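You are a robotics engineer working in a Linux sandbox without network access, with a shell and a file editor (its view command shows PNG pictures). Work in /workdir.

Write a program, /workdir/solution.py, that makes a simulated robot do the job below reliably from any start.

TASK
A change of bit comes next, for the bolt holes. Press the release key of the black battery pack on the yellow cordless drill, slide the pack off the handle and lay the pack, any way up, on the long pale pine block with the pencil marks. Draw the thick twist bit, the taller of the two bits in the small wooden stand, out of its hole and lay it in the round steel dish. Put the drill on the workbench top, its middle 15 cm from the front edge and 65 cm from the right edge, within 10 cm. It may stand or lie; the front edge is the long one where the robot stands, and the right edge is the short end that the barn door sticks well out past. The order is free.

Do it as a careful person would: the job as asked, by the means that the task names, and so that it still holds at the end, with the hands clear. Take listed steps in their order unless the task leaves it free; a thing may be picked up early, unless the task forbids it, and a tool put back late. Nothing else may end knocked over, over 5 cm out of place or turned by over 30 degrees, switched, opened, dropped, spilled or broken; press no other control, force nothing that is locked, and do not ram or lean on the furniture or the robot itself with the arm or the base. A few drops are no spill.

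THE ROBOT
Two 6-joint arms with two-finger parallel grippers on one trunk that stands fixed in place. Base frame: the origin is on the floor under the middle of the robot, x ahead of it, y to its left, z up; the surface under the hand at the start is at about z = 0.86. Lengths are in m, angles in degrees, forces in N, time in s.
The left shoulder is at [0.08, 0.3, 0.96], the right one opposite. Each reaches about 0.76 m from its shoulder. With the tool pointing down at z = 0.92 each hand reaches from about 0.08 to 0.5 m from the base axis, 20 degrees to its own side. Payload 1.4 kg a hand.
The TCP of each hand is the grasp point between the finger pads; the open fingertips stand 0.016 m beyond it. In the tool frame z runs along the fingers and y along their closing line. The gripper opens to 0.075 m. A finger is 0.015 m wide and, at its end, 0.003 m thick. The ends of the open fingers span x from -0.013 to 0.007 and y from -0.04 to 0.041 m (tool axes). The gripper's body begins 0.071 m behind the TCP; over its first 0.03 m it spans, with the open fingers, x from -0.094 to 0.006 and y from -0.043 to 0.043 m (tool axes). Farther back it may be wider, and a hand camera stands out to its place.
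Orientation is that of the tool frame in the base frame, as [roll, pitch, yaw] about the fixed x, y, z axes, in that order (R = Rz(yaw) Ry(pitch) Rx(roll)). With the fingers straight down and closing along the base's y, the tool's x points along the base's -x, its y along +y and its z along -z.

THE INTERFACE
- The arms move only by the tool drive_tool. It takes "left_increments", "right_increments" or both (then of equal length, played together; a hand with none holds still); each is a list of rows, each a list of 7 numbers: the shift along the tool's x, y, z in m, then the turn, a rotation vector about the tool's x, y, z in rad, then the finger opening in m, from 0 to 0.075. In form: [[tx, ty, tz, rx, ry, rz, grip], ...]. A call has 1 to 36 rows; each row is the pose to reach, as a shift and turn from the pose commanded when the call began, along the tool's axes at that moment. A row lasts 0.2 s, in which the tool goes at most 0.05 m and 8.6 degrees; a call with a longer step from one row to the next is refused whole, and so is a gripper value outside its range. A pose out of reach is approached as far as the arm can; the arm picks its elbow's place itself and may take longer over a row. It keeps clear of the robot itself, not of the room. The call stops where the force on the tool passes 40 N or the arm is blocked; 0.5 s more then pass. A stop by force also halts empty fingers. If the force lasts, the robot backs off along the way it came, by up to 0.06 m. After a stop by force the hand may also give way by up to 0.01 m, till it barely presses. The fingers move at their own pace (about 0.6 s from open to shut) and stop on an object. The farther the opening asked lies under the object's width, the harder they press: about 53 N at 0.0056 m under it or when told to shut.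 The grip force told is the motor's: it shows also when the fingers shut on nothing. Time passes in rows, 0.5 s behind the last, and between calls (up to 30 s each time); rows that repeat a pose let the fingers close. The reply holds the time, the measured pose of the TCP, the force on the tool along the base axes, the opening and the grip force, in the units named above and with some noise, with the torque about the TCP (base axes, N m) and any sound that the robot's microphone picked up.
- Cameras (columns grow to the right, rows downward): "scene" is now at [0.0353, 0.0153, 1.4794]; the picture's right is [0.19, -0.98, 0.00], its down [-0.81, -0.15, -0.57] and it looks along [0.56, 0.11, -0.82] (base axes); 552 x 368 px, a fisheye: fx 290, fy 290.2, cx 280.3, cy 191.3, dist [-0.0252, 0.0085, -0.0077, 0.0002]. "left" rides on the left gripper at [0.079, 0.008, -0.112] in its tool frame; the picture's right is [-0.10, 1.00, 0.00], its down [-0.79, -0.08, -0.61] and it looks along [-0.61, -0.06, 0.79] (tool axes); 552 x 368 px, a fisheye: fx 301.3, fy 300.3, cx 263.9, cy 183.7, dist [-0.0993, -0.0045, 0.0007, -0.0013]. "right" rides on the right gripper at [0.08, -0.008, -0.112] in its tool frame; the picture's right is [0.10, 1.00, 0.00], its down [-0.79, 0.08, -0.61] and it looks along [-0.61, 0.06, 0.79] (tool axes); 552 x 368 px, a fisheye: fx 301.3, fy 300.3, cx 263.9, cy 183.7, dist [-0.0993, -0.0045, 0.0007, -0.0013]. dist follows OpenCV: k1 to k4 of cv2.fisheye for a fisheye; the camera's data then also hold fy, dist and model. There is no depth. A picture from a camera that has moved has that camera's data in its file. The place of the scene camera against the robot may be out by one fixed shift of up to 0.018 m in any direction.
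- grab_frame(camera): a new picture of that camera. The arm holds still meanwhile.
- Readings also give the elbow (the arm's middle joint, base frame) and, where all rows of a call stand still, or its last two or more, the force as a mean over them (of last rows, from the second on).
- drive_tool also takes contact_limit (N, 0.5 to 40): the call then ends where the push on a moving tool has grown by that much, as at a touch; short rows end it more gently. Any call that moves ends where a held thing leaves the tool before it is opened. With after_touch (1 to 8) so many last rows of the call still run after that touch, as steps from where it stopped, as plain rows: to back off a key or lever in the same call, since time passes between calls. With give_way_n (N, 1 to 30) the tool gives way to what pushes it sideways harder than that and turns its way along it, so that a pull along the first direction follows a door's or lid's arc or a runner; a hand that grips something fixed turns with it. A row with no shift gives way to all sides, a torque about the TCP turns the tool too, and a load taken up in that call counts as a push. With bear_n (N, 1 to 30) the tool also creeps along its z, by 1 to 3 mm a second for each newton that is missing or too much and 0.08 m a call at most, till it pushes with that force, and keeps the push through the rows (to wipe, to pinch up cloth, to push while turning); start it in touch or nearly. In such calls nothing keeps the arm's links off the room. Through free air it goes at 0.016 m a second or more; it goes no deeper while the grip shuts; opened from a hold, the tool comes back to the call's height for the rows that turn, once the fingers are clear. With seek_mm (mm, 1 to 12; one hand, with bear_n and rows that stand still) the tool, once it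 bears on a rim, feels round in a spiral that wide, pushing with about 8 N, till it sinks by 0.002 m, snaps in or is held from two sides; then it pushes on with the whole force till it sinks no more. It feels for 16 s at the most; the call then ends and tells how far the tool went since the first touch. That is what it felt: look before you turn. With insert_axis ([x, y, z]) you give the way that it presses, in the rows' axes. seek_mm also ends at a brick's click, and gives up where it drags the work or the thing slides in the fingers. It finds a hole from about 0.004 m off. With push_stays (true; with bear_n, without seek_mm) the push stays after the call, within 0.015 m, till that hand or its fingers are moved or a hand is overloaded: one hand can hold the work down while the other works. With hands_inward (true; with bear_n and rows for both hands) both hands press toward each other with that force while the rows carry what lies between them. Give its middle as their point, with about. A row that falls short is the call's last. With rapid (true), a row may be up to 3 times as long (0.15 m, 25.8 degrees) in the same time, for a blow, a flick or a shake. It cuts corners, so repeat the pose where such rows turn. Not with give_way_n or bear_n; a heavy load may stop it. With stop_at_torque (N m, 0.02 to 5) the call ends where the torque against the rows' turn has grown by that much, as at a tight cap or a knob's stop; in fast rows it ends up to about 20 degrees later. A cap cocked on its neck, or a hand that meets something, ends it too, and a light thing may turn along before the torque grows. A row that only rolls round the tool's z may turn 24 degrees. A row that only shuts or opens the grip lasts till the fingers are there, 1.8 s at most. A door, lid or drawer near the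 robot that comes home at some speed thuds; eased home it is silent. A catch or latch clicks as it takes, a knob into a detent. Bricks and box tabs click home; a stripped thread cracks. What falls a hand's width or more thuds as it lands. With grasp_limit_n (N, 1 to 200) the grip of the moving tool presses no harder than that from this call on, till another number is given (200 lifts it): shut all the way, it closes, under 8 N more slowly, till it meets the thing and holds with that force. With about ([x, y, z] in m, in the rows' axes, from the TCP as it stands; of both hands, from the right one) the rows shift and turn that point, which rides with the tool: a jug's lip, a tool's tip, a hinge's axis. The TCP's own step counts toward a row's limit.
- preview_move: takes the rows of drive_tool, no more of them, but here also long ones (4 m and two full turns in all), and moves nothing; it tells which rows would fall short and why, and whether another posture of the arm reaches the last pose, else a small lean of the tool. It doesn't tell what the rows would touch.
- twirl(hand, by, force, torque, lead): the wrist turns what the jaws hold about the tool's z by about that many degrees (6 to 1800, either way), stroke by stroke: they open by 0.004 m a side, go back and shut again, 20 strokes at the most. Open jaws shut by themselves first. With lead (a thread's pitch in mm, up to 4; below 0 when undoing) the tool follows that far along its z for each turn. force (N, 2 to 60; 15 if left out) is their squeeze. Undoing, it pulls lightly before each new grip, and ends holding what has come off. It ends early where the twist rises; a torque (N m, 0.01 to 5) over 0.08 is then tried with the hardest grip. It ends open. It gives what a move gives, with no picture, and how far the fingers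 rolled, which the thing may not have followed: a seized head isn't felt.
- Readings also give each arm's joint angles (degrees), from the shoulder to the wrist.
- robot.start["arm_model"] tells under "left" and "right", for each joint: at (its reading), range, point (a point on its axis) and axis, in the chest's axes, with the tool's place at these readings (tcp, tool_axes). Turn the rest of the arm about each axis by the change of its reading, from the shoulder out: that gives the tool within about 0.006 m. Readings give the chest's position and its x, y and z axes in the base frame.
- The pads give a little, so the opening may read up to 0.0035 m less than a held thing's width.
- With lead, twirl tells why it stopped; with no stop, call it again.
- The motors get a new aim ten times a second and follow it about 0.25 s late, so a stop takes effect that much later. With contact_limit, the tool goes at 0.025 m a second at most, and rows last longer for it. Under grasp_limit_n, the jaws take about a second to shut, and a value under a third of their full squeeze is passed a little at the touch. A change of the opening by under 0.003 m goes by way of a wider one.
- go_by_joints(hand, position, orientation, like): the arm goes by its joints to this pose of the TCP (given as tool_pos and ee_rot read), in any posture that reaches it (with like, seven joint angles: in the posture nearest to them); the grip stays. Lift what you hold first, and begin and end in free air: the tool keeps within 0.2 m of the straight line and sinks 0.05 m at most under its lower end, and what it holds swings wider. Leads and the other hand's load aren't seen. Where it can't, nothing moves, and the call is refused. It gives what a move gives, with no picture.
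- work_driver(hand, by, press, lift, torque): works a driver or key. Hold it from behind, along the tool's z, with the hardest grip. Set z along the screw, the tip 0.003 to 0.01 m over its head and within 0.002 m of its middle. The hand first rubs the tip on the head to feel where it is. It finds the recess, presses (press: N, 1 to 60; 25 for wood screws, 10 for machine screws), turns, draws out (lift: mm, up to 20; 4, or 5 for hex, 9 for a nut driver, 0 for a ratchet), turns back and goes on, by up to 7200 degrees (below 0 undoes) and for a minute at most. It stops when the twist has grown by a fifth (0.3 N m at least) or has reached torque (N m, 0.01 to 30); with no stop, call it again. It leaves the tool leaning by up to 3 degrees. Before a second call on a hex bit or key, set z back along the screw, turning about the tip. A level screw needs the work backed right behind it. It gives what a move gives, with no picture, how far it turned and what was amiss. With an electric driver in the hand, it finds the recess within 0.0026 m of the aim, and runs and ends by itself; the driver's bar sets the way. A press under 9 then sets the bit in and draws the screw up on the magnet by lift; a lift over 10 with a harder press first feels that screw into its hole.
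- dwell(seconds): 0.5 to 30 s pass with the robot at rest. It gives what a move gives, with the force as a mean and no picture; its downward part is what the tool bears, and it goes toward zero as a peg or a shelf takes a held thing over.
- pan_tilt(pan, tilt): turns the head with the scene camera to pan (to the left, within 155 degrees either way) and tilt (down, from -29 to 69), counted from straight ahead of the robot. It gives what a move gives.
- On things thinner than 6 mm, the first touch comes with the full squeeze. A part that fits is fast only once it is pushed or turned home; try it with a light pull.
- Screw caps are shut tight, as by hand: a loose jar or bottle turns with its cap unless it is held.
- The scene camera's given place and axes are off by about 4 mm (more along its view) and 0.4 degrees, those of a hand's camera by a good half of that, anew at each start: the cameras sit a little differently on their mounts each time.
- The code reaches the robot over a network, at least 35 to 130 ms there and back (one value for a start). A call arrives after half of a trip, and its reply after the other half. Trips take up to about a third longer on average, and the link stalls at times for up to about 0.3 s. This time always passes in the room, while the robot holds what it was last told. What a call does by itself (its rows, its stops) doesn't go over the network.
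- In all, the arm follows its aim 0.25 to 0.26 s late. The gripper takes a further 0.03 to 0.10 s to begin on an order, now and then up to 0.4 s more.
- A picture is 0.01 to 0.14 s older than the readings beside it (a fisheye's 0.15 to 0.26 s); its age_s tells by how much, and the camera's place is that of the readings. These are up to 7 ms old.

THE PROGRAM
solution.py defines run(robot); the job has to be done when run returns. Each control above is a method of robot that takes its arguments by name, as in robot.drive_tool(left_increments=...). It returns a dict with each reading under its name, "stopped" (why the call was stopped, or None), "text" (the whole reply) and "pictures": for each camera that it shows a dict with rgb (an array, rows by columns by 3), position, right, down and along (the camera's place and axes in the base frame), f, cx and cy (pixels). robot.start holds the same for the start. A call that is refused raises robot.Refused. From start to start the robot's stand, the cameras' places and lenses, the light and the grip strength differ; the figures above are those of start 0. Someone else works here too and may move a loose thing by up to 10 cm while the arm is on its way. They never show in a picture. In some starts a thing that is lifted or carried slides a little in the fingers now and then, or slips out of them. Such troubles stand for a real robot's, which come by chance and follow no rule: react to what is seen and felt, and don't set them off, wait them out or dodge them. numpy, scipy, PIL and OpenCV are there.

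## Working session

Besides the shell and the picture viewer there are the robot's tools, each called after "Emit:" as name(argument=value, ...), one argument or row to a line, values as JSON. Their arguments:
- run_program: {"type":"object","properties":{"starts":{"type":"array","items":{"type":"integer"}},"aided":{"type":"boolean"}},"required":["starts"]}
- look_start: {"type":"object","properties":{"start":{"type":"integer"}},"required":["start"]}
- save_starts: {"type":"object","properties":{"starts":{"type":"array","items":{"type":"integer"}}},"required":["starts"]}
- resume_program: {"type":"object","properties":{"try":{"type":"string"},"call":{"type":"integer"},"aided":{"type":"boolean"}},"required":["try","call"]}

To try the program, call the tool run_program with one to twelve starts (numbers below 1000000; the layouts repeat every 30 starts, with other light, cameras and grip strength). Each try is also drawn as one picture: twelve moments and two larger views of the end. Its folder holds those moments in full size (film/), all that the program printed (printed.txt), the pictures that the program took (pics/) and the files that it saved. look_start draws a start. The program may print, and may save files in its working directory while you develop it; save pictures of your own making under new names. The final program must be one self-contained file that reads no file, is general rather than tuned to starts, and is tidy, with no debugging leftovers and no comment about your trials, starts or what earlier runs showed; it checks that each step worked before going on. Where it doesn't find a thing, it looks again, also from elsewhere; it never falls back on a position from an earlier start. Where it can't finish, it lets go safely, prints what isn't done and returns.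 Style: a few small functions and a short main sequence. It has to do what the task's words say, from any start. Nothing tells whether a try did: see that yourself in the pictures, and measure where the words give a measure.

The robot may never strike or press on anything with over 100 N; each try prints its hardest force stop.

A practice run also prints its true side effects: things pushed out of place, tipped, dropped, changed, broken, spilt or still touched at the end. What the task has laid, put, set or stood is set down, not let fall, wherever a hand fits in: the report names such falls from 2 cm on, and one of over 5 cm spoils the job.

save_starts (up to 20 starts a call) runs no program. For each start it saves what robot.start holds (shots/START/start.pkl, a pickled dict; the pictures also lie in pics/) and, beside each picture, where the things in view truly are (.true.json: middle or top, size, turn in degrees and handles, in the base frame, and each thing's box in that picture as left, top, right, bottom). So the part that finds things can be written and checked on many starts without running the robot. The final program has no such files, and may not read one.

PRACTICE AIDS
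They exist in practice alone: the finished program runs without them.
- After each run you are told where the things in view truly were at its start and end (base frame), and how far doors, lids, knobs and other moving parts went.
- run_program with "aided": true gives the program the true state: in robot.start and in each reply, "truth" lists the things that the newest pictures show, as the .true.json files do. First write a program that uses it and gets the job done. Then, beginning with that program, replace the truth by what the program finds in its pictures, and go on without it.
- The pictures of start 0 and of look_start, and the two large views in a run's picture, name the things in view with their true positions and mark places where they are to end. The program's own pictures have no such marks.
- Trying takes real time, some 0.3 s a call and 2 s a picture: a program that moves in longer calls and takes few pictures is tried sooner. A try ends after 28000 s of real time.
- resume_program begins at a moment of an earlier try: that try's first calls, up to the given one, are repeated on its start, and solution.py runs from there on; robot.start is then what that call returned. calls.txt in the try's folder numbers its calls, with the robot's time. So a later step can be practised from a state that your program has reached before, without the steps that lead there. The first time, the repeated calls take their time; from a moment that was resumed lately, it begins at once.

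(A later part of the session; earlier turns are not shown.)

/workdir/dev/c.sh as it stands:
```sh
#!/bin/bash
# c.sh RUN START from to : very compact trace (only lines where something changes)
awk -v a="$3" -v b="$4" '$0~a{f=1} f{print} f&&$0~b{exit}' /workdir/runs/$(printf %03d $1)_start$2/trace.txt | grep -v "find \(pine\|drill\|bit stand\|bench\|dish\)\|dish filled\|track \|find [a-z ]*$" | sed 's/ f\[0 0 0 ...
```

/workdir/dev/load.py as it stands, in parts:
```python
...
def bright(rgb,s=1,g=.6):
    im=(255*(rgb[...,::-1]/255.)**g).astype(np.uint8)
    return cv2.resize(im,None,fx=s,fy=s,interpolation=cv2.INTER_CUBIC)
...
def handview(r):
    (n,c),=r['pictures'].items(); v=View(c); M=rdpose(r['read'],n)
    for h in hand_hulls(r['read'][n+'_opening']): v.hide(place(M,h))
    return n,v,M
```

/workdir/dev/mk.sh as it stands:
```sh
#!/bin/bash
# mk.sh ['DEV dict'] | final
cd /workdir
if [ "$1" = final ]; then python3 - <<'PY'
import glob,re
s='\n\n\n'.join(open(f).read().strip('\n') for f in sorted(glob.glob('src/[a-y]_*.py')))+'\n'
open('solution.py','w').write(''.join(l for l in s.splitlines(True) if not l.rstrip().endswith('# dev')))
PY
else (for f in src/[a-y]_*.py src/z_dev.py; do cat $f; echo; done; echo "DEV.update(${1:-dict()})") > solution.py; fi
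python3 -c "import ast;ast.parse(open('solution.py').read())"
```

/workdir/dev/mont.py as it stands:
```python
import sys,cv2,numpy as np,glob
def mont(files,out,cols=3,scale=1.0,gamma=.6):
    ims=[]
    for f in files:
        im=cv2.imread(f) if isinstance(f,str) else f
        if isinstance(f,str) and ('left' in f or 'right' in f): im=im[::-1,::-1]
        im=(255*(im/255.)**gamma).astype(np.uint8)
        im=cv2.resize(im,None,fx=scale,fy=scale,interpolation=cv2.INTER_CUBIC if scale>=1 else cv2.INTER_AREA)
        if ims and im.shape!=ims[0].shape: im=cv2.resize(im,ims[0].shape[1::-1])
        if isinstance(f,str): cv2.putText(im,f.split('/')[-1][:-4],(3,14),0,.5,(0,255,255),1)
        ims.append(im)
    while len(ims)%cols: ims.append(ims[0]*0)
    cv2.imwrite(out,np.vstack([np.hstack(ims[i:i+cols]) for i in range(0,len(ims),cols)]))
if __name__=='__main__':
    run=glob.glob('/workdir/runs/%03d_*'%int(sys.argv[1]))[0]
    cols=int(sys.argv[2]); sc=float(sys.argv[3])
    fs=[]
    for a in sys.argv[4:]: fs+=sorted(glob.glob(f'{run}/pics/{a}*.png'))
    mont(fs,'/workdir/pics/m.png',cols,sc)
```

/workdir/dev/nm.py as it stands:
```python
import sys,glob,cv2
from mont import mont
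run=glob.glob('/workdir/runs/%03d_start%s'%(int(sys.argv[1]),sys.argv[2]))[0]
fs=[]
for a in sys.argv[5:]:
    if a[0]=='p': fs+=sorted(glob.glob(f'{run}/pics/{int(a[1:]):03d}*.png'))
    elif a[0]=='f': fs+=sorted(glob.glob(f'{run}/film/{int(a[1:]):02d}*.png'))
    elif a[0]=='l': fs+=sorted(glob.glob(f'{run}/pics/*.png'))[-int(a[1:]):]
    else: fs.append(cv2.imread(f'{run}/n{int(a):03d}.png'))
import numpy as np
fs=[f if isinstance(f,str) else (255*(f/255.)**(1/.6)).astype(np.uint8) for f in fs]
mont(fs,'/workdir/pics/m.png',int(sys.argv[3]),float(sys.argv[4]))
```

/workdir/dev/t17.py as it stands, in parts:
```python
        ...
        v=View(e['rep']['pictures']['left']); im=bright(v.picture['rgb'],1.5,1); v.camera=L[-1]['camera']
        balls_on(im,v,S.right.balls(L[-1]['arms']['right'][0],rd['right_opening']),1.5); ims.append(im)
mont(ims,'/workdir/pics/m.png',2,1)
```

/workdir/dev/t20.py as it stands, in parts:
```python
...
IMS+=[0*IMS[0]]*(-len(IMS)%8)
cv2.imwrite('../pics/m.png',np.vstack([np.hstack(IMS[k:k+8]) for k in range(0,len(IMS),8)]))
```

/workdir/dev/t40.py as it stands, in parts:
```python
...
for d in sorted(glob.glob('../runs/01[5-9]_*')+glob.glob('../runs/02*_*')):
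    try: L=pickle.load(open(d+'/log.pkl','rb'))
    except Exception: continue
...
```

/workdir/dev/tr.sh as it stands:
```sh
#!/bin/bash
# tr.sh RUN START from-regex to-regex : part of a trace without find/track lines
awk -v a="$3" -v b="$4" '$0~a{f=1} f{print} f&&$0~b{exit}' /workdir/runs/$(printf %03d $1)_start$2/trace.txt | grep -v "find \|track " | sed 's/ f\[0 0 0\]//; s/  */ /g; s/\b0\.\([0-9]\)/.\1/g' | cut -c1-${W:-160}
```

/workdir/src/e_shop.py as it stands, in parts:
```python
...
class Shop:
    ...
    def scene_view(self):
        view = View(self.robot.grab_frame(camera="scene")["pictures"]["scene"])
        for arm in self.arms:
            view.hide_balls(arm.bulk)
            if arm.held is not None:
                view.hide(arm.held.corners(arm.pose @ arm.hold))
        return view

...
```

```bash
cd /workdir; cp -r src dev/src_023; dev/mk.sh "dict(fake=['stand','dish','drill','drill2','block'])"
```

```text
(no output)
```

Emit:
run_program(
  starts=[0,1,2,5],
  aided=true,
)

```text
start 0: the program ran to its end; ended at 378 s after 176 calls; force stops 0; side effects: none; picture: runs/024_start0/film.png
truly, at the start (base frame, m): cordless drill middle [0.72, 0.125, 0.918], turned -180.0 degrees; black battery pack middle [0.72, 0.249, 0.924], turned -180.0 degrees; pine test block middle [0.51, 0.39, 0.879], turned -90.0 degrees; 3/8 inch twist bit middle [0.58, -0.062, 0.933], turned 180.0 degrees; steel parts dish middle [0.535, -0.259, 0.88], turned 180.0 degrees; workbench top top [0.695, 0.39, 0.86], turned -180.0 degrees; bit stand middle [0.58, -0.11, 0.877], turned -90.0 degrees; 1/8 inch pilot bit middle [0.58, -0.11, 0.915], turned 180.0 degrees; hex bolt middle [0.682, -0.288, 0.888], turned -163.0 degrees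; hex bolt middle [0.702, -0.223, 0.866], turned -109.0 degrees; hex bolt middle [0.703, -0.171, 0.866], turned 83.0 degrees; hex bolt middle [0.702, -0.104, 0.866], turned -143.0 degrees; hex nut middle [0.751, -0.194, 0.864], turned -134.0 degrees; flat washer middle [0.778, -0.161, 0.861], turned -125.0 degrees; hex nut middle [0.774, -0.122, 0.864], turned -111.0 degrees; flat washer middle [0.804, -0.189, 0.861], turned -136.0 degrees
truly, at the end (base frame, m): cordless drill middle [0.529, 0.111, 0.918], turned 170.0 degrees; black battery pack middle [0.511, 0.398, 0.954], turned -180.0 degrees; pine test block middle [0.51, 0.39, 0.879], turned -90.0 degrees; 3/8 inch twist bit middle [0.536, -0.259, 0.893], turned 164.0 degrees; steel parts dish middle [0.535, -0.255, 0.88], turned -180.0 degrees; workbench top top [0.695, 0.39, 0.86], turned -180.0 degrees; black battery pack release key middle [0.511, 0.374, 0.999], turned to -0.0 degrees (shut 0.0, open 9.0)
truly, parts that move: black battery pack release key turns from 0 (shut) to 9 (open) degrees: -0 at the start, -0 to 9 on the way, -0 at the end; drill gear slider slides from 0 (shut) to 12 (open) mm: -0 at the start, -0 to -0 on the way, -0 at the end; drill clutch collar turns from 0 (shut) to 240 (open) degrees: 0 at the start, 0 to 0 on the way, 0 at the end; drill chuck turns from 0 (shut) to 360 (open) degrees: 0 at the start, 0 to 0 on the way, 0 at the end; chuck sleeve turns from 0 (shut) to 180 (open) degrees: 0 at the start, 0 to 0 on the way, 0 at the end; drill direction switch slides from -5 (shut) to 5 (open) mm: 5 at the start, 5 to 5 on the way, 5 at the end; drill trigger slides from 0 (shut) to 9 (open) mm: -0 at the start, -0 to -0 on the way, -0 at the end
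Fake stand 184 0.073
Setback: the bit stand is not where it was
Fake dish 319 0.071
Setback: the bit stand is not where it was
Fake drill 249 0.091
Setback: the drill is not where it was
Fake drill2 30 0.044
Setback: the drill is not where it was
Fake block 32 0.084
All done.

start 1: the program ran to its end; ended at 364 s after 170 calls; force stops 0; side effects: none; picture: runs/024_start1/film.png
truly, at the start (base frame, m): cordless drill middle [0.67, 0.075, 0.918], turned -180.0 degrees; black battery pack middle [0.67, 0.199, 0.924], turned -180.0 degrees; pine test block middle [0.46, 0.34, 0.879], turned -90.0 degrees; 3/8 inch twist bit middle [0.53, -0.112, 0.933], turned 180.0 degrees; steel parts dish middle [0.485, -0.309, 0.88], turned 180.0 degrees; workbench top top [0.645, 0.34, 0.86], turned -180.0 degrees; bit stand middle [0.53, -0.16, 0.877], turned -90.0 degrees; 1/8 inch pilot bit middle [0.53, -0.16, 0.915], turned 180.0 degrees; black battery pack release key middle [0.67, 0.177, 0.97], turned to -0.0 degrees (shut 0.0, open 9.0); hex bolt middle [0.632, -0.338, 0.888], turned -163.0 degrees; drill trigger middle [0.67, 0.062, 0.935], slid to -0.0 (shut 0.0, open 0.009); drill direction switch middle [0.665, 0.039, 0.923], slid to 0.005 (shut -0.005, open 0.005); hex bolt middle [0.652, -0.273, 0.866], turned -109.0 degrees; hex bolt middle [0.653, -0.221, 0.866], turned 83.0 degrees; drill clutch collar middle [0.67, 0.003, 0.992], turned to 0.0 degrees (shut 0.0, open 240.0); hex bolt middle [0.652, -0.154, 0.866], turned -143.0 degrees
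truly, at the end (base frame, m): cordless drill middle [0.51, 0.067, 0.918], turned 170.0 degrees; black battery pack middle [0.461, 0.357, 0.954], turned 178.0 degrees; pine test block middle [0.46, 0.34, 0.879], turned -90.0 degrees; 3/8 inch twist bit middle [0.486, -0.304, 0.89], turned -175.0 degrees; steel parts dish middle [0.485, -0.308, 0.88], turned -176.0 degrees; workbench top top [0.645, 0.34, 0.86], turned -180.0 degrees; black battery pack release key middle [0.46, 0.333, 0.999], turned to -0.0 degrees (shut 0.0, open 9.0)
truly, parts that move: black battery pack release key turns from 0 (shut) to 9 (open) degrees: -0 at the start, -0 to 9 on the way, -0 at the end; drill trigger slides from 0 (shut) to 9 (open) mm: -0 at the start, -0 to -0 on the way, -0 at the end; drill direction switch slides from -5 (shut) to 5 (open) mm: 5 at the start, 5 to 5 on the way, 5 at the end; drill clutch collar turns from 0 (shut) to 240 (open) degrees: 0 at the start, 0 to 0 on the way, 0 at the end; drill gear slider slides from 0 (shut) to 12 (open) mm: -0 at the start, -0 to -0 on the way, -0 at the end; drill chuck turns from 0 (shut) to 360 (open) degrees: 0 at the start, 0 to 0 on the way, 0 at the end; chuck sleeve turns from 0 (shut) to 180 (open) degrees: 0 at the start, 0 to 0 on the way, 0 at the end
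Fake stand 89 0.074
Setback: the bit stand is not where it was
Fake dish 273 0.06
Fake drill 155 0.075
Setback: the drill is not where it was
Fake drill2 -13 0.08
Setback: the drill is not where it was
Fake block 126 0.045
All done.

start 2: the program ran to its end; ended at 377 s after 175 calls; force stops 0; side effects: none; picture: runs/024_start2/film.png
truly, at the start (base frame, m): cordless drill middle [0.72, 0.075, 0.918], turned -180.0 degrees; black battery pack middle [0.72, 0.199, 0.924], turned -180.0 degrees; pine test block middle [0.51, 0.34, 0.879], turned -90.0 degrees; 3/8 inch twist bit middle [0.58, -0.112, 0.933], turned 180.0 degrees; steel parts dish middle [0.535, -0.309, 0.88], turned 180.0 degrees; workbench top top [0.695, 0.34, 0.86], turned -180.0 degrees; bit stand middle [0.58, -0.16, 0.877], turned -90.0 degrees; 1/8 inch pilot bit middle [0.58, -0.16, 0.915], turned 180.0 degrees; hex bolt middle [0.682, -0.338, 0.888], turned -163.0 degrees; hex bolt middle [0.702, -0.273, 0.866], turned -109.0 degrees; hex bolt middle [0.703, -0.221, 0.866], turned 83.0 degrees; hex bolt middle [0.702, -0.154, 0.866], turned -143.0 degrees; hex nut middle [0.738, -0.332, 0.864], turned 180.0 degrees; hex nut middle [0.751, -0.244, 0.864], turned -134.0 degrees; hex nut middle [0.768, -0.269, 0.864], turned -157.0 degrees; flat washer middle [0.786, -0.322, 0.861], turned -169.0 degrees
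truly, at the end (base frame, m): cordless drill middle [0.54, 0.07, 0.918], turned 171.0 degrees; black battery pack middle [0.511, 0.348, 0.954], turned 179.0 degrees; pine test block middle [0.51, 0.34, 0.879], turned -90.0 degrees; 3/8 inch twist bit middle [0.535, -0.311, 0.89], turned 125.0 degrees; steel parts dish middle [0.536, -0.307, 0.88], turned 175.0 degrees; workbench top top [0.695, 0.34, 0.86], turned -180.0 degrees; black battery pack release key middle [0.511, 0.324, 0.999], turned to -0.0 degrees (shut 0.0, open 9.0)
truly, parts that move: black battery pack release key turns from 0 (shut) to 9 (open) degrees: -0 at the start, -0 to 9 on the way, -0 at the end; drill gear slider slides from 0 (shut) to 12 (open) mm: -0 at the start, -0 to -0 on the way, -0 at the end; drill clutch collar turns from 0 (shut) to 240 (open) degrees: 0 at the start, 0 to 0 on the way, 0 at the end; drill chuck turns from 0 (shut) to 360 (open) degrees: 0 at the start, 0 to 0 on the way, -0 at the end; chuck sleeve turns from 0 (shut) to 180 (open) degrees: 0 at the start, 0 to 0 on the way, 0 at the end; drill direction switch slides from -5 (shut) to 5 (open) mm: 5 at the start, 5 to 5 on the way, 5 at the end; drill trigger slides from 0 (shut) to 9 (open) mm: -0 at the start, -0 to -0 on the way, -0 at the end
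Fake stand 164 0.087
Setback: the bit stand is not where it was
Fake dish 277 0.075
Fake drill 198 0.077
Setback: the drill is not where it was
Fake drill2 -23 0.085
Setback: the drill is not where it was
Fake block 189 0.077
All done.

start 5: the program ran to its end; ended at 417 s after 186 calls; force stops 0; side effects: none; picture: runs/024_start5/film.png
truly, at the start (base frame, m): cordless drill middle [0.62, -0.025, 0.918], turned -180.0 degrees; black battery pack middle [0.62, 0.099, 0.924], turned -180.0 degrees; pine test block middle [0.41, 0.24, 0.879], turned -90.0 degrees; 3/8 inch twist bit middle [0.48, -0.212, 0.933], turned 180.0 degrees; steel parts dish middle [0.435, -0.409, 0.88], turned 180.0 degrees; workbench top top [0.595, 0.24, 0.86], turned -180.0 degrees; bit stand middle [0.48, -0.26, 0.877], turned -90.0 degrees; 9/16 inch spanner middle [0.665, 0.395, 0.864], turned -172.0 degrees; hex bolt middle [0.603, -0.321, 0.866], turned 83.0 degrees; hex bolt middle [0.602, -0.254, 0.866], turned -143.0 degrees; hex bolt middle [0.602, -0.373, 0.866], turned -109.0 degrees; hex bolt middle [0.582, -0.438, 0.888], turned -163.0 degrees; hex nut middle [0.651, -0.344, 0.864], turned -134.0 degrees; lag screw middle [0.718, 0.327, 0.866], turned -93.0 degrees; drill gear slider middle [0.62, -0.133, 0.916], slid to -0.0 (shut 0.0, open 0.012); hex nut middle [0.638, -0.432, 0.864], turned 180.0 degrees
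truly, at the end (base frame, m): cordless drill middle [0.465, -0.061, 0.918], turned 151.0 degrees; black battery pack middle [0.402, 0.223, 0.954], turned 150.0 degrees; pine test block middle [0.41, 0.24, 0.879], turned -90.0 degrees; 3/8 inch twist bit middle [0.435, -0.409, 0.893], turned 145.0 degrees; steel parts dish middle [0.436, -0.406, 0.88], turned -180.0 degrees; workbench top top [0.595, 0.24, 0.86], turned -180.0 degrees; black battery pack release key middle [0.391, 0.202, 0.999], turned to -0.0 degrees (shut 0.0, open 9.0); 1/8 inch pilot bit middle [0.478, -0.261, 0.915], turned -179.0 degrees; bit stand middle [0.478, -0.261, 0.877], turned -89.0 degrees; hex bolt middle [0.582, -0.438, 0.888], turned -163.0 degrees; 35 mm Forstner bit middle [0.43, -0.125, 1.074], turned 151.0 degrees; chuck sleeve middle [0.43, -0.125, 1.031], turned to 0.0 degrees (shut 0.0, open 180.0); drill chuck middle [0.43, -0.125, 1.03], turned to -0.0 degrees (shut 0.0, open 360.0); safety goggles middle [0.42, 0.84, 0.897], turned -80.0 degrees; drill clutch collar middle [0.43, -0.125, 0.991], turned to 0.0 degrees (shut 0.0, open 240.0)
truly, parts that move: drill gear slider slides from 0 (shut) to 12 (open) mm: -0 at the start, -0 to -0 on the way, -0 at the end; black battery pack release key turns from 0 (shut) to 9 (open) degrees: -0 at the start, -0 to 9 on the way, -0 at the end; chuck sleeve turns from 0 (shut) to 180 (open) degrees: 0 at the start, 0 to 0 on the way, 0 at the end; drill chuck turns from 0 (shut) to 360 (open) degrees: 0 at the start, 0 to 0 on the way, -0 at the end; drill clutch collar turns from 0 (shut) to 240 (open) degrees: 0 at the start, 0 to 0 on the way, 0 at the end; drill direction switch slides from -5 (shut) to 5 (open) mm: 5 at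 the start, 5 to 5 on the way, 5 at the end; drill trigger slides from 0 (shut) to 9 (open) mm: -0 at the start, -0 to -0 on the way, -0 at the end
Fake stand 112 0.041
Setback: the bit stand is not where it was
Fake dish 220 0.043
Setback: the bit stand is not where it was
Fake drill 262 0.087
Setback: the drill is not where it was
Fake drill2 14 0.079
Setback: the drill is not where it was
Fake block 6 0.068
All done.
```

```bash
cd /workdir; dev/mk.sh "dict(bit=[(.04,.3)],pack=[(.06,.33)])"
```

```text
(no output)
```

Emit:
run_program(
  starts=[3,4,11,8],
  aided=true,
)

```text
start 3: the program ran to its end; ended at 349 s after 169 calls; force stops 0; side effects: none; picture: runs/025_start3/film.png
truly, at the start (base frame, m): cordless drill middle [0.72, 0.125, 0.918], turned -180.0 degrees; black battery pack middle [0.72, 0.249, 0.924], turned -180.0 degrees; pine test block middle [0.51, 0.39, 0.879], turned -90.0 degrees; 3/8 inch twist bit middle [0.58, -0.062, 0.933], turned 180.0 degrees; steel parts dish middle [0.535, -0.259, 0.88], turned 180.0 degrees; workbench top top [0.695, 0.39, 0.86], turned -180.0 degrees; bit stand middle [0.58, -0.11, 0.877], turned -90.0 degrees; 1/8 inch pilot bit middle [0.58, -0.11, 0.915], turned 180.0 degrees; hex bolt middle [0.682, -0.288, 0.888], turned -163.0 degrees; hex bolt middle [0.702, -0.223, 0.866], turned -109.0 degrees; hex bolt middle [0.703, -0.171, 0.866], turned 83.0 degrees; hex bolt middle [0.702, -0.104, 0.866], turned -143.0 degrees; hex nut middle [0.751, -0.194, 0.864], turned -134.0 degrees; hex nut middle [0.768, -0.219, 0.864], turned -157.0 degrees; flat washer middle [0.778, -0.161, 0.861], turned -125.0 degrees; hex nut middle [0.774, -0.122, 0.864], turned -111.0 degrees
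truly, at the end (base frame, m): cordless drill middle [0.554, 0.115, 0.918], turned 175.0 degrees; black battery pack middle [0.518, 0.388, 0.935], turned 103.0 degrees; pine test block middle [0.51, 0.39, 0.879], turned -90.0 degrees; 3/8 inch twist bit middle [0.529, -0.223, 0.891], turned -167.0 degrees; steel parts dish middle [0.535, -0.259, 0.88], turned -180.0 degrees; workbench top top [0.695, 0.39, 0.86], turned -180.0 degrees; black battery pack release key middle [0.479, 0.355, 0.934], turned to -0.0 degrees (shut 0.0, open 9.0)
truly, parts that move: black battery pack release key turns from 0 (shut) to 9 (open) degrees: -0 at the start, -0 to 9 on the way, -0 at the end; drill gear slider slides from 0 (shut) to 12 (open) mm: -0 at the start, -0 to -0 on the way, -0 at the end; drill clutch collar turns from 0 (shut) to 240 (open) degrees: 0 at the start, 0 to 0 on the way, 0 at the end; drill chuck turns from 0 (shut) to 360 (open) degrees: 0 at the start, 0 to 0 on the way, -0 at the end; chuck sleeve turns from 0 (shut) to 180 (open) degrees: 0 at the start, 0 to 0 on the way, 0 at the end; drill direction switch slides from -5 (shut) to 5 (open) mm: 5 at the start, 5 to 5 on the way, 5 at the end; drill trigger slides from 0 (shut) to 9 (open) mm: -0 at the start, -0 to -0 on the way, -0 at the end
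Drop planned bit 0.083
Slid only
Drop planned pack 0.124
Setback: dev drop
All done.

start 4: the program ran to its end; ended at 551 s after 264 calls; force stops 0; side effects: bit stand was pushed out of place; picture: runs/025_start4/film.png
truly, at the start (base frame, m): cordless drill middle [0.67, 0.075, 0.918], turned -180.0 degrees; black battery pack middle [0.67, 0.199, 0.924], turned -180.0 degrees; pine test block middle [0.46, 0.34, 0.879], turned -90.0 degrees; 3/8 inch twist bit middle [0.53, -0.112, 0.933], turned 180.0 degrees; steel parts dish middle [0.485, -0.309, 0.88], turned 180.0 degrees; workbench top top [0.645, 0.34, 0.86], turned -180.0 degrees; bit stand middle [0.53, -0.16, 0.877], turned -90.0 degrees; 1/8 inch pilot bit middle [0.53, -0.16, 0.915], turned 180.0 degrees; black battery pack release key middle [0.67, 0.177, 0.97], turned to -0.0 degrees (shut 0.0, open 9.0); drill trigger middle [0.67, 0.062, 0.935], slid to -0.0 (shut 0.0, open 0.009); hex bolt middle [0.632, -0.338, 0.888], turned -163.0 degrees; drill direction switch middle [0.665, 0.039, 0.923], slid to 0.005 (shut -0.005, open 0.005); hex bolt middle [0.652, -0.273, 0.866], turned -109.0 degrees; hex bolt middle [0.653, -0.221, 0.866], turned 83.0 degrees; drill clutch collar middle [0.67, 0.003, 0.992], turned to 0.0 degrees (shut 0.0, open 240.0); hex bolt middle [0.652, -0.154, 0.866], turned -143.0 degrees
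truly, at the end (base frame, m): cordless drill middle [0.511, 0.058, 0.918], turned 170.0 degrees; black battery pack middle [0.411, 0.24, 0.887], turned 159.0 degrees; pine test block middle [0.46, 0.351, 0.879], turned -91.0 degrees; 3/8 inch twist bit middle [0.474, -0.322, 0.887], turned -145.0 degrees; steel parts dish middle [0.495, -0.316, 0.88], turned -171.0 degrees; workbench top top [0.645, 0.34, 0.86], turned -180.0 degrees; black battery pack release key middle [0.395, 0.197, 0.864], turned to -0.0 degrees (shut 0.0, open 9.0)
truly, parts that move: black battery pack release key turns from 0 (shut) to 9 (open) degrees: -0 at the start, -0 to 9 on the way, -0 at the end; drill trigger slides from 0 (shut) to 9 (open) mm: -0 at the start, -0 to -0 on the way, -0 at the end; drill direction switch slides from -5 (shut) to 5 (open) mm: 5 at the start, 5 to 5 on the way, 5 at the end; drill clutch collar turns from 0 (shut) to 240 (open) degrees: 0 at the start, 0 to 0 on the way, 0 at the end; drill gear slider slides from 0 (shut) to 12 (open) mm: -0 at the start, -0 to -0 on the way, -0 at the end; drill chuck turns from 0 (shut) to 360 (open) degrees: 0 at the start, 0 to 0 on the way, 0 at the end; chuck sleeve turns from 0 (shut) to 180 (open) degrees: 0 at the start, 0 to 0 on the way, 0 at the end
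Drop planned bit 0.108
Setback: dev drop
Setback: stopped in row 13 (right hand): the arm was blocked (hand on something outside); the commanded pose is now the measured one
Drop planned pack 0.329
Setback: stopped in row 9 (left hand): the held thing left the tool; the commanded pose is now the measured one
Setback: dev drop
Setback: there is no safe way to pick up the pack
Setback: there is no safe way to pick up the pack
Setback: there is no safe way to pick up the pack
Not done: the pack is not on the pine block

start 11: the program ran to its end; ended at 445 s after 204 calls; force stops 0; side effects: battery was dropped, not set down; 3/8 inch twist bit was let fall 3 cm into its place; picture: runs/025_start11/film.png
truly, at the start (base frame, m): cordless drill middle [0.72, 0.075, 0.918], turned -180.0 degrees; black battery pack middle [0.72, 0.199, 0.924], turned -180.0 degrees; pine test block middle [0.51, 0.34, 0.879], turned -90.0 degrees; 3/8 inch twist bit middle [0.58, -0.112, 0.933], turned 180.0 degrees; steel parts dish middle [0.535, -0.309, 0.88], turned 180.0 degrees; workbench top top [0.695, 0.34, 0.86], turned -180.0 degrees; bit stand middle [0.58, -0.16, 0.877], turned -90.0 degrees; 1/8 inch pilot bit middle [0.58, -0.16, 0.915], turned 180.0 degrees; hex bolt middle [0.682, -0.338, 0.888], turned -163.0 degrees; hex bolt middle [0.702, -0.273, 0.866], turned -109.0 degrees; hex bolt middle [0.703, -0.221, 0.866], turned 83.0 degrees; hex bolt middle [0.702, -0.154, 0.866], turned -143.0 degrees; hex nut middle [0.738, -0.332, 0.864], turned 180.0 degrees; hex nut middle [0.751, -0.244, 0.864], turned -134.0 degrees; hex nut middle [0.768, -0.269, 0.864], turned -157.0 degrees; flat washer middle [0.786, -0.322, 0.861], turned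 -169.0 degrees
truly, at the end (base frame, m): cordless drill middle [0.529, 0.06, 0.918], turned 164.0 degrees; black battery pack middle [0.539, 0.234, 0.887], turned -163.0 degrees; pine test block middle [0.511, 0.342, 0.879], turned -89.0 degrees; 3/8 inch twist bit middle [0.528, -0.299, 0.886], turned 45.0 degrees; steel parts dish middle [0.534, -0.308, 0.88], turned -180.0 degrees; workbench top top [0.695, 0.34, 0.86], turned -180.0 degrees
truly, parts that move: black battery pack release key turns from 0 (shut) to 9 (open) degrees: -0 at the start, -0 to 9 on the way, -0 at the end; drill gear slider slides from 0 (shut) to 12 (open) mm: -0 at the start, -0 to -0 on the way, -0 at the end; drill clutch collar turns from 0 (shut) to 240 (open) degrees: 0 at the start, 0 to 0 on the way, 0 at the end; drill chuck turns from 0 (shut) to 360 (open) degrees: 0 at the start, 0 to 0 on the way, -0 at the end; chuck sleeve turns from 0 (shut) to 180 (open) degrees: 0 at the start, 0 to 0 on the way, 0 at the end; drill direction switch slides from -5 (shut) to 5 (open) mm: 5 at the start, 5 to 5 on the way, 5 at the end; drill trigger slides from 0 (shut) to 9 (open) mm: -0 at the start, -0 to -0 on the way, -0 at the end
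Drop planned bit 0.214
Setback: dev drop
Setback: the thick bit is not where it was
Drop planned pack 0.174
Setback: dev drop
Setback: there is no safe way to pick up the pack
Setback: there is no safe way to pick up the pack
Setback: there is no safe way to pick up the pack
Setback: the left hand missed its grip on the pack
Setback: stopped in row 4 (left hand): the held thing left the tool; the commanded pose is now the measured one
Not done: the pack is not on the pine block

start 8: the program ran to its end; ended at 515 s after 251 calls; force stops 0; side effects: twist bit was dropped, not set down; 3/8 inch twist bit was let fall 15 cm into its place; picture: runs/025_start8/film.png
truly, at the start (base frame, m): cordless drill middle [0.62, -0.025, 0.918], turned -180.0 degrees; black battery pack middle [0.62, 0.099, 0.924], turned -180.0 degrees; pine test block middle [0.41, 0.24, 0.879], turned -90.0 degrees; 3/8 inch twist bit middle [0.48, -0.212, 0.933], turned 180.0 degrees; steel parts dish middle [0.435, -0.409, 0.88], turned 180.0 degrees; workbench top top [0.595, 0.24, 0.86], turned -180.0 degrees; bit stand middle [0.48, -0.26, 0.877], turned -90.0 degrees; 9/16 inch spanner middle [0.665, 0.395, 0.864], turned -172.0 degrees; hex bolt middle [0.603, -0.321, 0.866], turned 83.0 degrees; hex bolt middle [0.602, -0.254, 0.866], turned -143.0 degrees; hex bolt middle [0.582, -0.438, 0.888], turned -163.0 degrees; hex nut middle [0.651, -0.344, 0.864], turned -134.0 degrees; hex nut middle [0.638, -0.432, 0.864], turned 180.0 degrees; drill gear slider middle [0.62, -0.133, 0.916], slid to -0.0 (shut 0.0, open 0.012); lag screw middle [0.718, 0.327, 0.866], turned -93.0 degrees; hex nut middle [0.668, -0.369, 0.864], turned -157.0 degrees
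truly, at the end (base frame, m): cordless drill middle [0.467, -0.058, 0.918], turned 155.0 degrees; black battery pack middle [0.412, 0.234, 0.954], turned 178.0 degrees; pine test block middle [0.41, 0.24, 0.879], turned -90.0 degrees; 3/8 inch twist bit middle [0.409, -0.189, 0.925], turned -180.0 degrees; steel parts dish middle [0.435, -0.409, 0.88], turned 180.0 degrees; workbench top top [0.595, 0.24, 0.86], turned -180.0 degrees; black battery pack release key middle [0.411, 0.211, 0.999], turned to -0.0 degrees (shut 0.0, open 9.0); 1/8 inch pilot bit middle [0.478, -0.261, 0.915], turned -179.0 degrees; bit stand middle [0.478, -0.261, 0.877], turned -89.0 degrees; safety goggles middle [0.42, 0.84, 0.897], turned -80.0 degrees; hex bolt middle [0.582, -0.438, 0.888], turned -163.0 degrees; chuck sleeve middle [0.436, -0.124, 1.031], turned to 0.0 degrees (shut 0.0, open 180.0); drill chuck middle [0.436, -0.124, 1.03], turned to -0.0 degrees (shut 0.0, open 360.0); 35 mm Forstner bit middle [0.436, -0.124, 1.074], turned 155.0 degrees
truly, parts that move: drill gear slider slides from 0 (shut) to 12 (open) mm: -0 at the start, -0 to -0 on the way, -0 at the end; black battery pack release key turns from 0 (shut) to 9 (open) degrees: -0 at the start, -0 to 9 on the way, -0 at the end; drill clutch collar turns from 0 (shut) to 240 (open) degrees: 0 at the start, 0 to 0 on the way, 0 at the end; drill chuck turns from 0 (shut) to 360 (open) degrees: 0 at the start, 0 to 0 on the way, -0 at the end; chuck sleeve turns from 0 (shut) to 180 (open) degrees: 0 at the start, 0 to 0 on the way, 0 at the end; drill direction switch slides from -5 (shut) to 5 (open) mm: 5 at the start, 5 to 5 on the way, 5 at the end; drill trigger slides from 0 (shut) to 9 (open) mm: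 -0 at the start, -0 to -0 on the way, -0 at the end
Drop planned bit 0.187
Setback: dev drop
Setback: the right hand missed its grip on the thick bit
Setback: the right hand did not get to its goal
Setback: the right hand missed its grip on the thick bit
Setback: the right hand missed its grip on the thick bit
Drop planned pack 0.274
Setback: dev drop
Not done: the thick bit is not in the dish
```

```bash
cd /workdir/dev; ls ../runs/022_start212/pics | grep right.png | head -8 | tr '\n' ' '; python3 - <<'P'
import glob
from mont import mont
fs=[]
for s in (212,217): fs+=sorted(glob.glob(f'../runs/022_start{s}/pics/*right.png'))[3:7]
mont(fs,'/workdir/pics/m.png',4,.65)
P
```

```text
000_right.png 014_right.png 020_right.png 025_right.png 033_right.png 038_right.png 045_right.png 123_right.png 
```

View /workdir/pics/m.png

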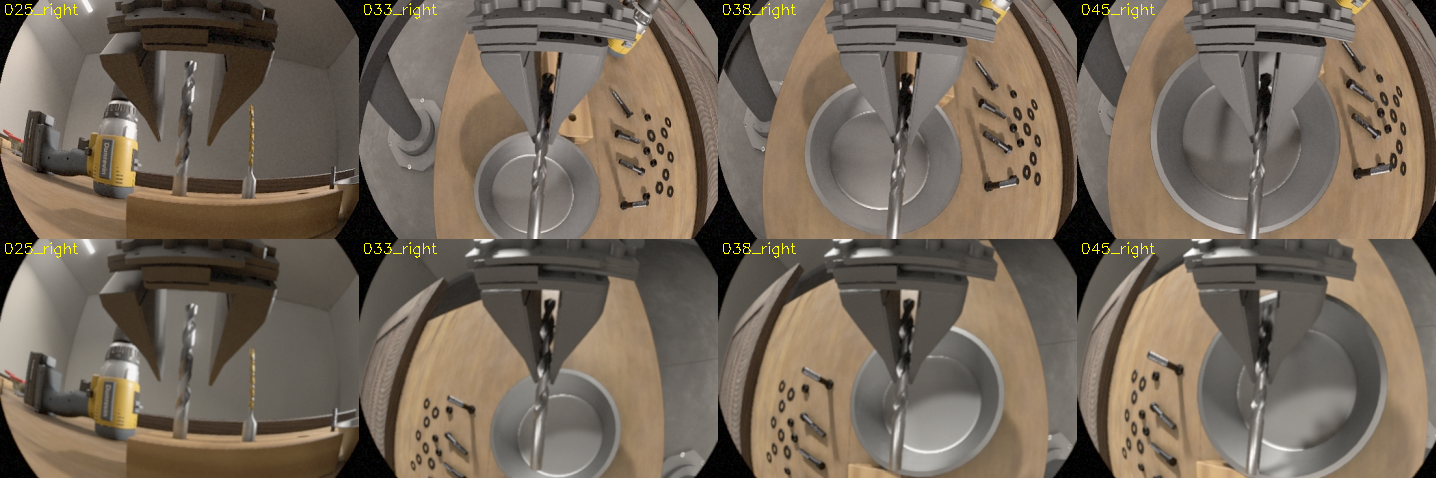

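```bash
cd /workdir/dev; cat > t43.py <<'P'
from load import *
rows=[]
for d in sorted(glob.glob('../runs/01[89]_*')+glob.glob('../runs/02[234]_*')):
    L=pickle.load(open(d+'/log.pkl','rb'))
    P=[e['rep']['pictures']['right']['rgb'] for i,e in enumerate(L) if e.get('call')=='grab_frame' and e['kw']['camera']=='right' and L[i-1]['rep']['right_opening']<.013]
    im=np.ascontiguousarray(np.hstack([bright(P[k])[90:,256:292] for k in (0,-2)]+[np.zeros((278,6,3),np.uint8)])); cv2.putText(im,d.split('start')[1],(0,12),0,.45,(0,255,255),1); rows.append(im)
rows+=[0*rows[0]]*(-len(rows)%16)
cv2.imwrite('../pics/m.png',np.vstack([np.hstack(rows[k:k+16]) for k in range(0,len(rows),16)]))
P
python3 t43.py; ./tr.sh 22 217 "best lay the thick" "dish filled" | head -20
```

```text
best lay the thick bit down -13.7
#24 t65 r [.465 -.336 .987] e[-2 0 -1][-1 0 0] F[-5 2 -3] o8.4
[10] sight dish [ .491 -.302 .86 ] [ 0. 0. -1.] .50 [ 5 -8 -14][-2.7 .7 .3]
#27 t70 r [.491 -.318 .939] e[-1 -3 3][-1 0 0] F[-1 0 1] o8.4
#28 t71 r [.491 -.316 .936] e[-1 -1 0][0 0 0] F[0 0 1] o8.4
[11] sight dish [ .492 -.307 .86 ] [ 0. 0. -2.] .52 [-1 -1 6][-2. -.1 -.5]
#31 t77 r [.497 -.314 .912] e[4 6 16][2 -2 0] F[0 0 5] o8.4
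#32 t78 r [.5 -.317 .905] e[7 3 9][2 -2 0] F[0 0 6] o8.4
#33 t79 r [.5 -.316 .904] e[6 4 9][2 -2 0] F[1 -1 5] o8.4
#34 t80 r [.5 -.316 .903] e[6 4 7][2 -2 0] F[1 1 5] o8.4
#37 t82 r [.5 -.315 .905] e[1 1 2][0 0 0] F[-1 0 0] o8.4
#38 t83 r [.501 -.315 .905] e[0 0 1][0 0 0] F[0 0 0] o8.4
#39 t85 r [.501 -.315 .905] e[0 0 0][0 0 0] F[0 -1 0] o33.6
#40 t87 r [.475 -.335 .96 ] e[0 0 -6][0 1 0] F[0 0 -2] o33.6
#41 t88 r [.475 -.335 .96 ] e[0 0 0][0 0 0] F[-4 2 -2] o33.6
#42 t89 r [.475 -.335 .96 ] e[0 0 0][0 0 0] F[-2 0 -1] o33.6
#43 t91 r [.45 -.355 1.015] e[1 0 -7][0 1 0] F[1 1 -2] o33.6
#44 t95 r [.203 -.499 1.061] e[3 1 1][0 0 0] F[2 -1 2] o33.6
dish filled .15
```

View /workdir/pics/m.png

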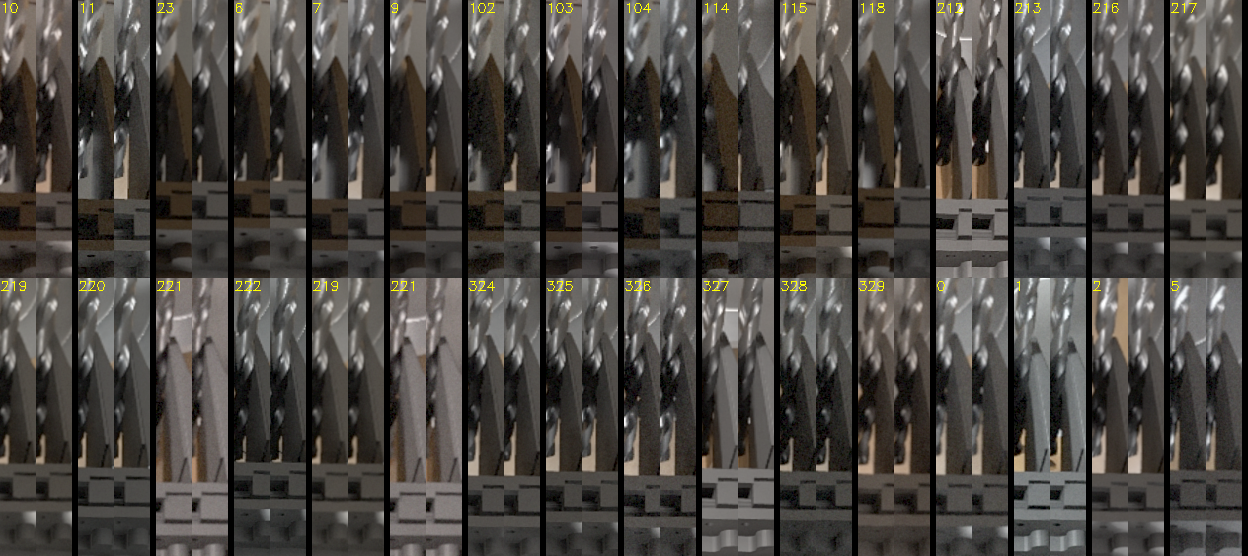

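```bash
cd /workdir/dev; python3 nm.py 22 217 2 1.1 10 11
```

```text
(no output)
```

View /workdir/pics/m.png

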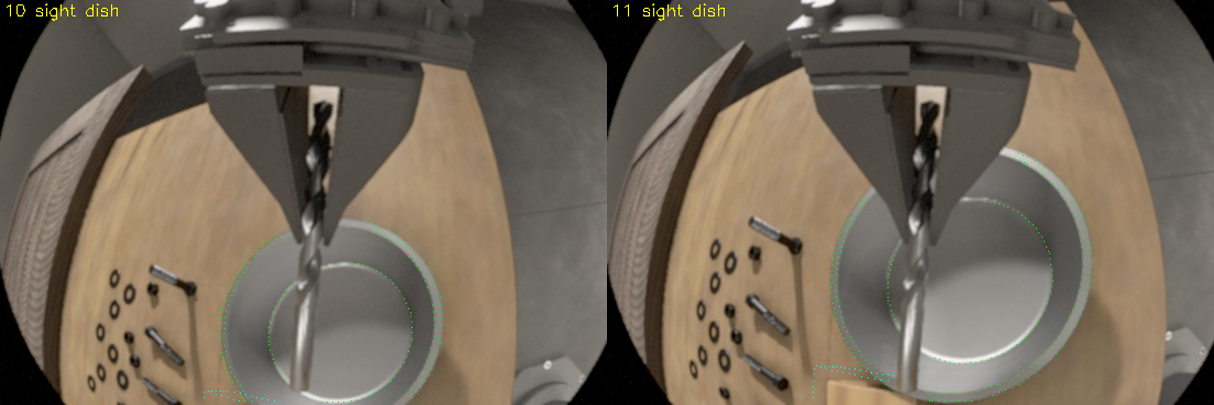

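```bash
cd /workdir/dev; for d in ../runs/01[89]_* ../runs/02[234]_*; do awk -v n=${d##*start} '/best lay the pack/{f=1} f&&/o7[45]\.[0-9]/{sub(/.* l \[/,""); split($0,a,/[] ]+/); printf "%s:%d ",n,a[3]*1000; exit}' $d/trace.txt; done; echo; python3 - <<'P'
import json,glob
for t in json.load(open(glob.glob('../shots/1/pics/*scene.true.json')[0])) if 1 else []:
    if 'pack' in str(t)[:60]: print(t)
P
W=150 ./c.sh 25 4 "Drop planned bit" "best move the drill" | head -50
```

```text
10:1000 11:1006 23:1002 6:1002 7:1002 9:999 102:1002 103:1002 104:1002 114:1006 115:1004 118:1006 212:1006 213:1004 216:1002 217:1004 220:1002 221:1006 222:1004 219:1004 221:1006 324:1002 325:1004 326:1004 327:1002 328:1006 329:1000 0:1004 1:1004 2:1000 5:999 
Drop planned bit .108
#24 t63 r [.524 -.123 .996] e[-2 0 -14][-1 2 0] o7.7 B[528 -112 977 -180 1] st[528 -160 877 -89 0]
best lay the thick bit down -14.4
#25 t66 r [.482 -.123 1.024] e[2 0 -5][-1 1 0] o7.7 B[487 -112 1004 -179 2]
#26 t67 r [.482 -.123 1.024] e[2 0 -5][0 0 0] o19.8 B[487 -109 925 -179 4]
#27 t68 r [.482 -.123 1.025] e[2 0 -4][0 0 0] o0.0 B[433 -64 865 -130 90]
Setback: dev drop
[14] seat bit stand [ .524 -.168 .86 ] [0. 0. 1.] .12
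[16] find thick bit [ .429 -.077 .876] [92. 45. 38.] .93 .91 .90
best pick up the thick bit 11.8
take thick bit right [[.09, .97, .24, -.0], [-.33, .26, -.91, .01], [-.94, -.0, .34, -.0]]
[17] sight thick bit [ .473 -.101 .851] [120. 71. 37.] .52 [-7 -1 5][ .1 -.2 2.4]
[18] sight thick bit [ .462 -.086 .838] [129. 81. 39.] .42 [ 3 -2 1][ 1.6 -.8 -.6]
#44 t112 r [.509 -.114 .924] e[28 1 48][8 -15 -5] o33.8 st[557 -143 877 -90 0] !stopped in row 13 (right hand): the arm was blocked (hand on something
Setback: stopped in row 13 (right hand): the arm was blocked (hand on something outside); the commanded pose is now the measured one
#45 t113 r [.509 -.114 .924] e[0 0 0][0 0 0] o33.8 ! ['stops so far: 1']
#46 t114 r [.51 -.114 .924] e[0 0 0][0 0 0] o33.8 ! ['stops so far: 1']
#47 t117 r [.522 -.141 .921] e[5 21 -54][4 -6 2] o33.7 st[572 -160 877 -88 0] ! ['stops so far: 1']
#48 t125 r [.207 -.498 1.058] e[7 2 -2][-1 0 0] o34.0 dish[483 -313 880 176 0] ! ['stops so far: 1']
! ['stops so far: 1']
! ['stops so far: 1']
[23] seat bit stand [ .564 -.215 .86 ] [0. 0. 7.] .18
[25] find thick bit [ .437 -.08 .865] [84. 39. 39.] .89 .61 .59
best pick up the thick bit 1.4
take thick bit right [[-.0, 1.0, .0, -.0], [-.5, .0, -.87, .01], [-.87, -.0, .5, -.01]]
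#52 t141 r [.381 -.044 .954] e[-1 2 -14][-1 1 1] o34.0 st[569 -207 877 -83 0] ! ['stops so far: 1']
! ['stops so far: 1']
[26] sight thick bit [ .456 -.094 .861] [106. 54. 36.] .53 [-9 -2 0][-2.6 .8 1.5]
#55 t148 r [.452 -.092 .911] e[1 0 -12][-2 0 0] o34.0 ! ['stops so far: 1']
#56 t149 r [.45 -.092 .914] e[-1 0 -8][-1 1 0] o34.0 ! ['stops so far: 1']
#57 t150 r [.451 -.092 .92 ] e[0 0 -3][0 0 0] o34.0 ! ['stops so far: 1']
! ['stops so far: 1']
[27] sight thick bit [ .451 -.088 .853] [103. 51. 35.] .44 [4 0 1][ .9 -.5 .6]
#60 t156 r [.445 -.085 .9 ] e[0 -2 -5][0 1 0] o34.0 ! ['stops so far: 1']
#61 t157 r [.445 -.084 .899] e[0 -1 -6][0 1 0] o34.0 ! ['stops so far: 1']
#62 t158 r [.444 -.083 .898] e[0 0 -6][-1 1 0] o34.0 ! ['stops so far: 1']
#63 t159 r [.445 -.084 .898] e[0 0 -7][0 1 0] o34.0 ! ['stops so far: 1']
#64 t161 r [.45 -.084 .88 ] e[1 3 15][1 0 0] o34.0 ! ['stops so far: 1']
#65 t162 r [.45 -.085 .88 ] e[0 2 15][1 -1 0] o34.0 ! ['stops so far: 1']
#66 t163 r [.45 -.084 .879] e[0 3 14][1 -1 0] o34.0 ! ['stops so far: 1']
#67 t164 r [.45 -.084 .879] e[0 3 14][1 -1 0] o34.0 ! ['stops so far: 1']
#68 t165 r [.45 -.085 .879] e[1 3 13][1 -1 0] f[0 0 -3] o34.0 ! ['stops so far: 1']
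! ['stops so far: 1']
#71 t168 r [.446 -.091 .878] e[-4 -4 12][0 1 0] f[0 0 -3] o8.5 B[431 -69 865 -126 90] ! ['stops so far: 1']
#72 t169 r [.445 -.09 .88 ] e[-1 1 2][0 0 1] o8.5 ! ['stops so far: 1']
#73 t170 r [.444 -.09 .88 ] e[0 0 0][0 0 0] o8.5 ! ['stops so far: 1']
#74 t173 r [.443 -.089 .926] e[1 -1 -13][-1 0 1] o8.5 B[430 -68 910 -125 90] ! ['stops so far: 1']
best lay the thick bit down 21.6
#75 t178 r [.427 -.283 .988] e[3 3 -14][-1 2 0] o8.5 B[416 -266 962 -101 115] ! ['stops so far: 1']
! ['stops so far: 1']
```

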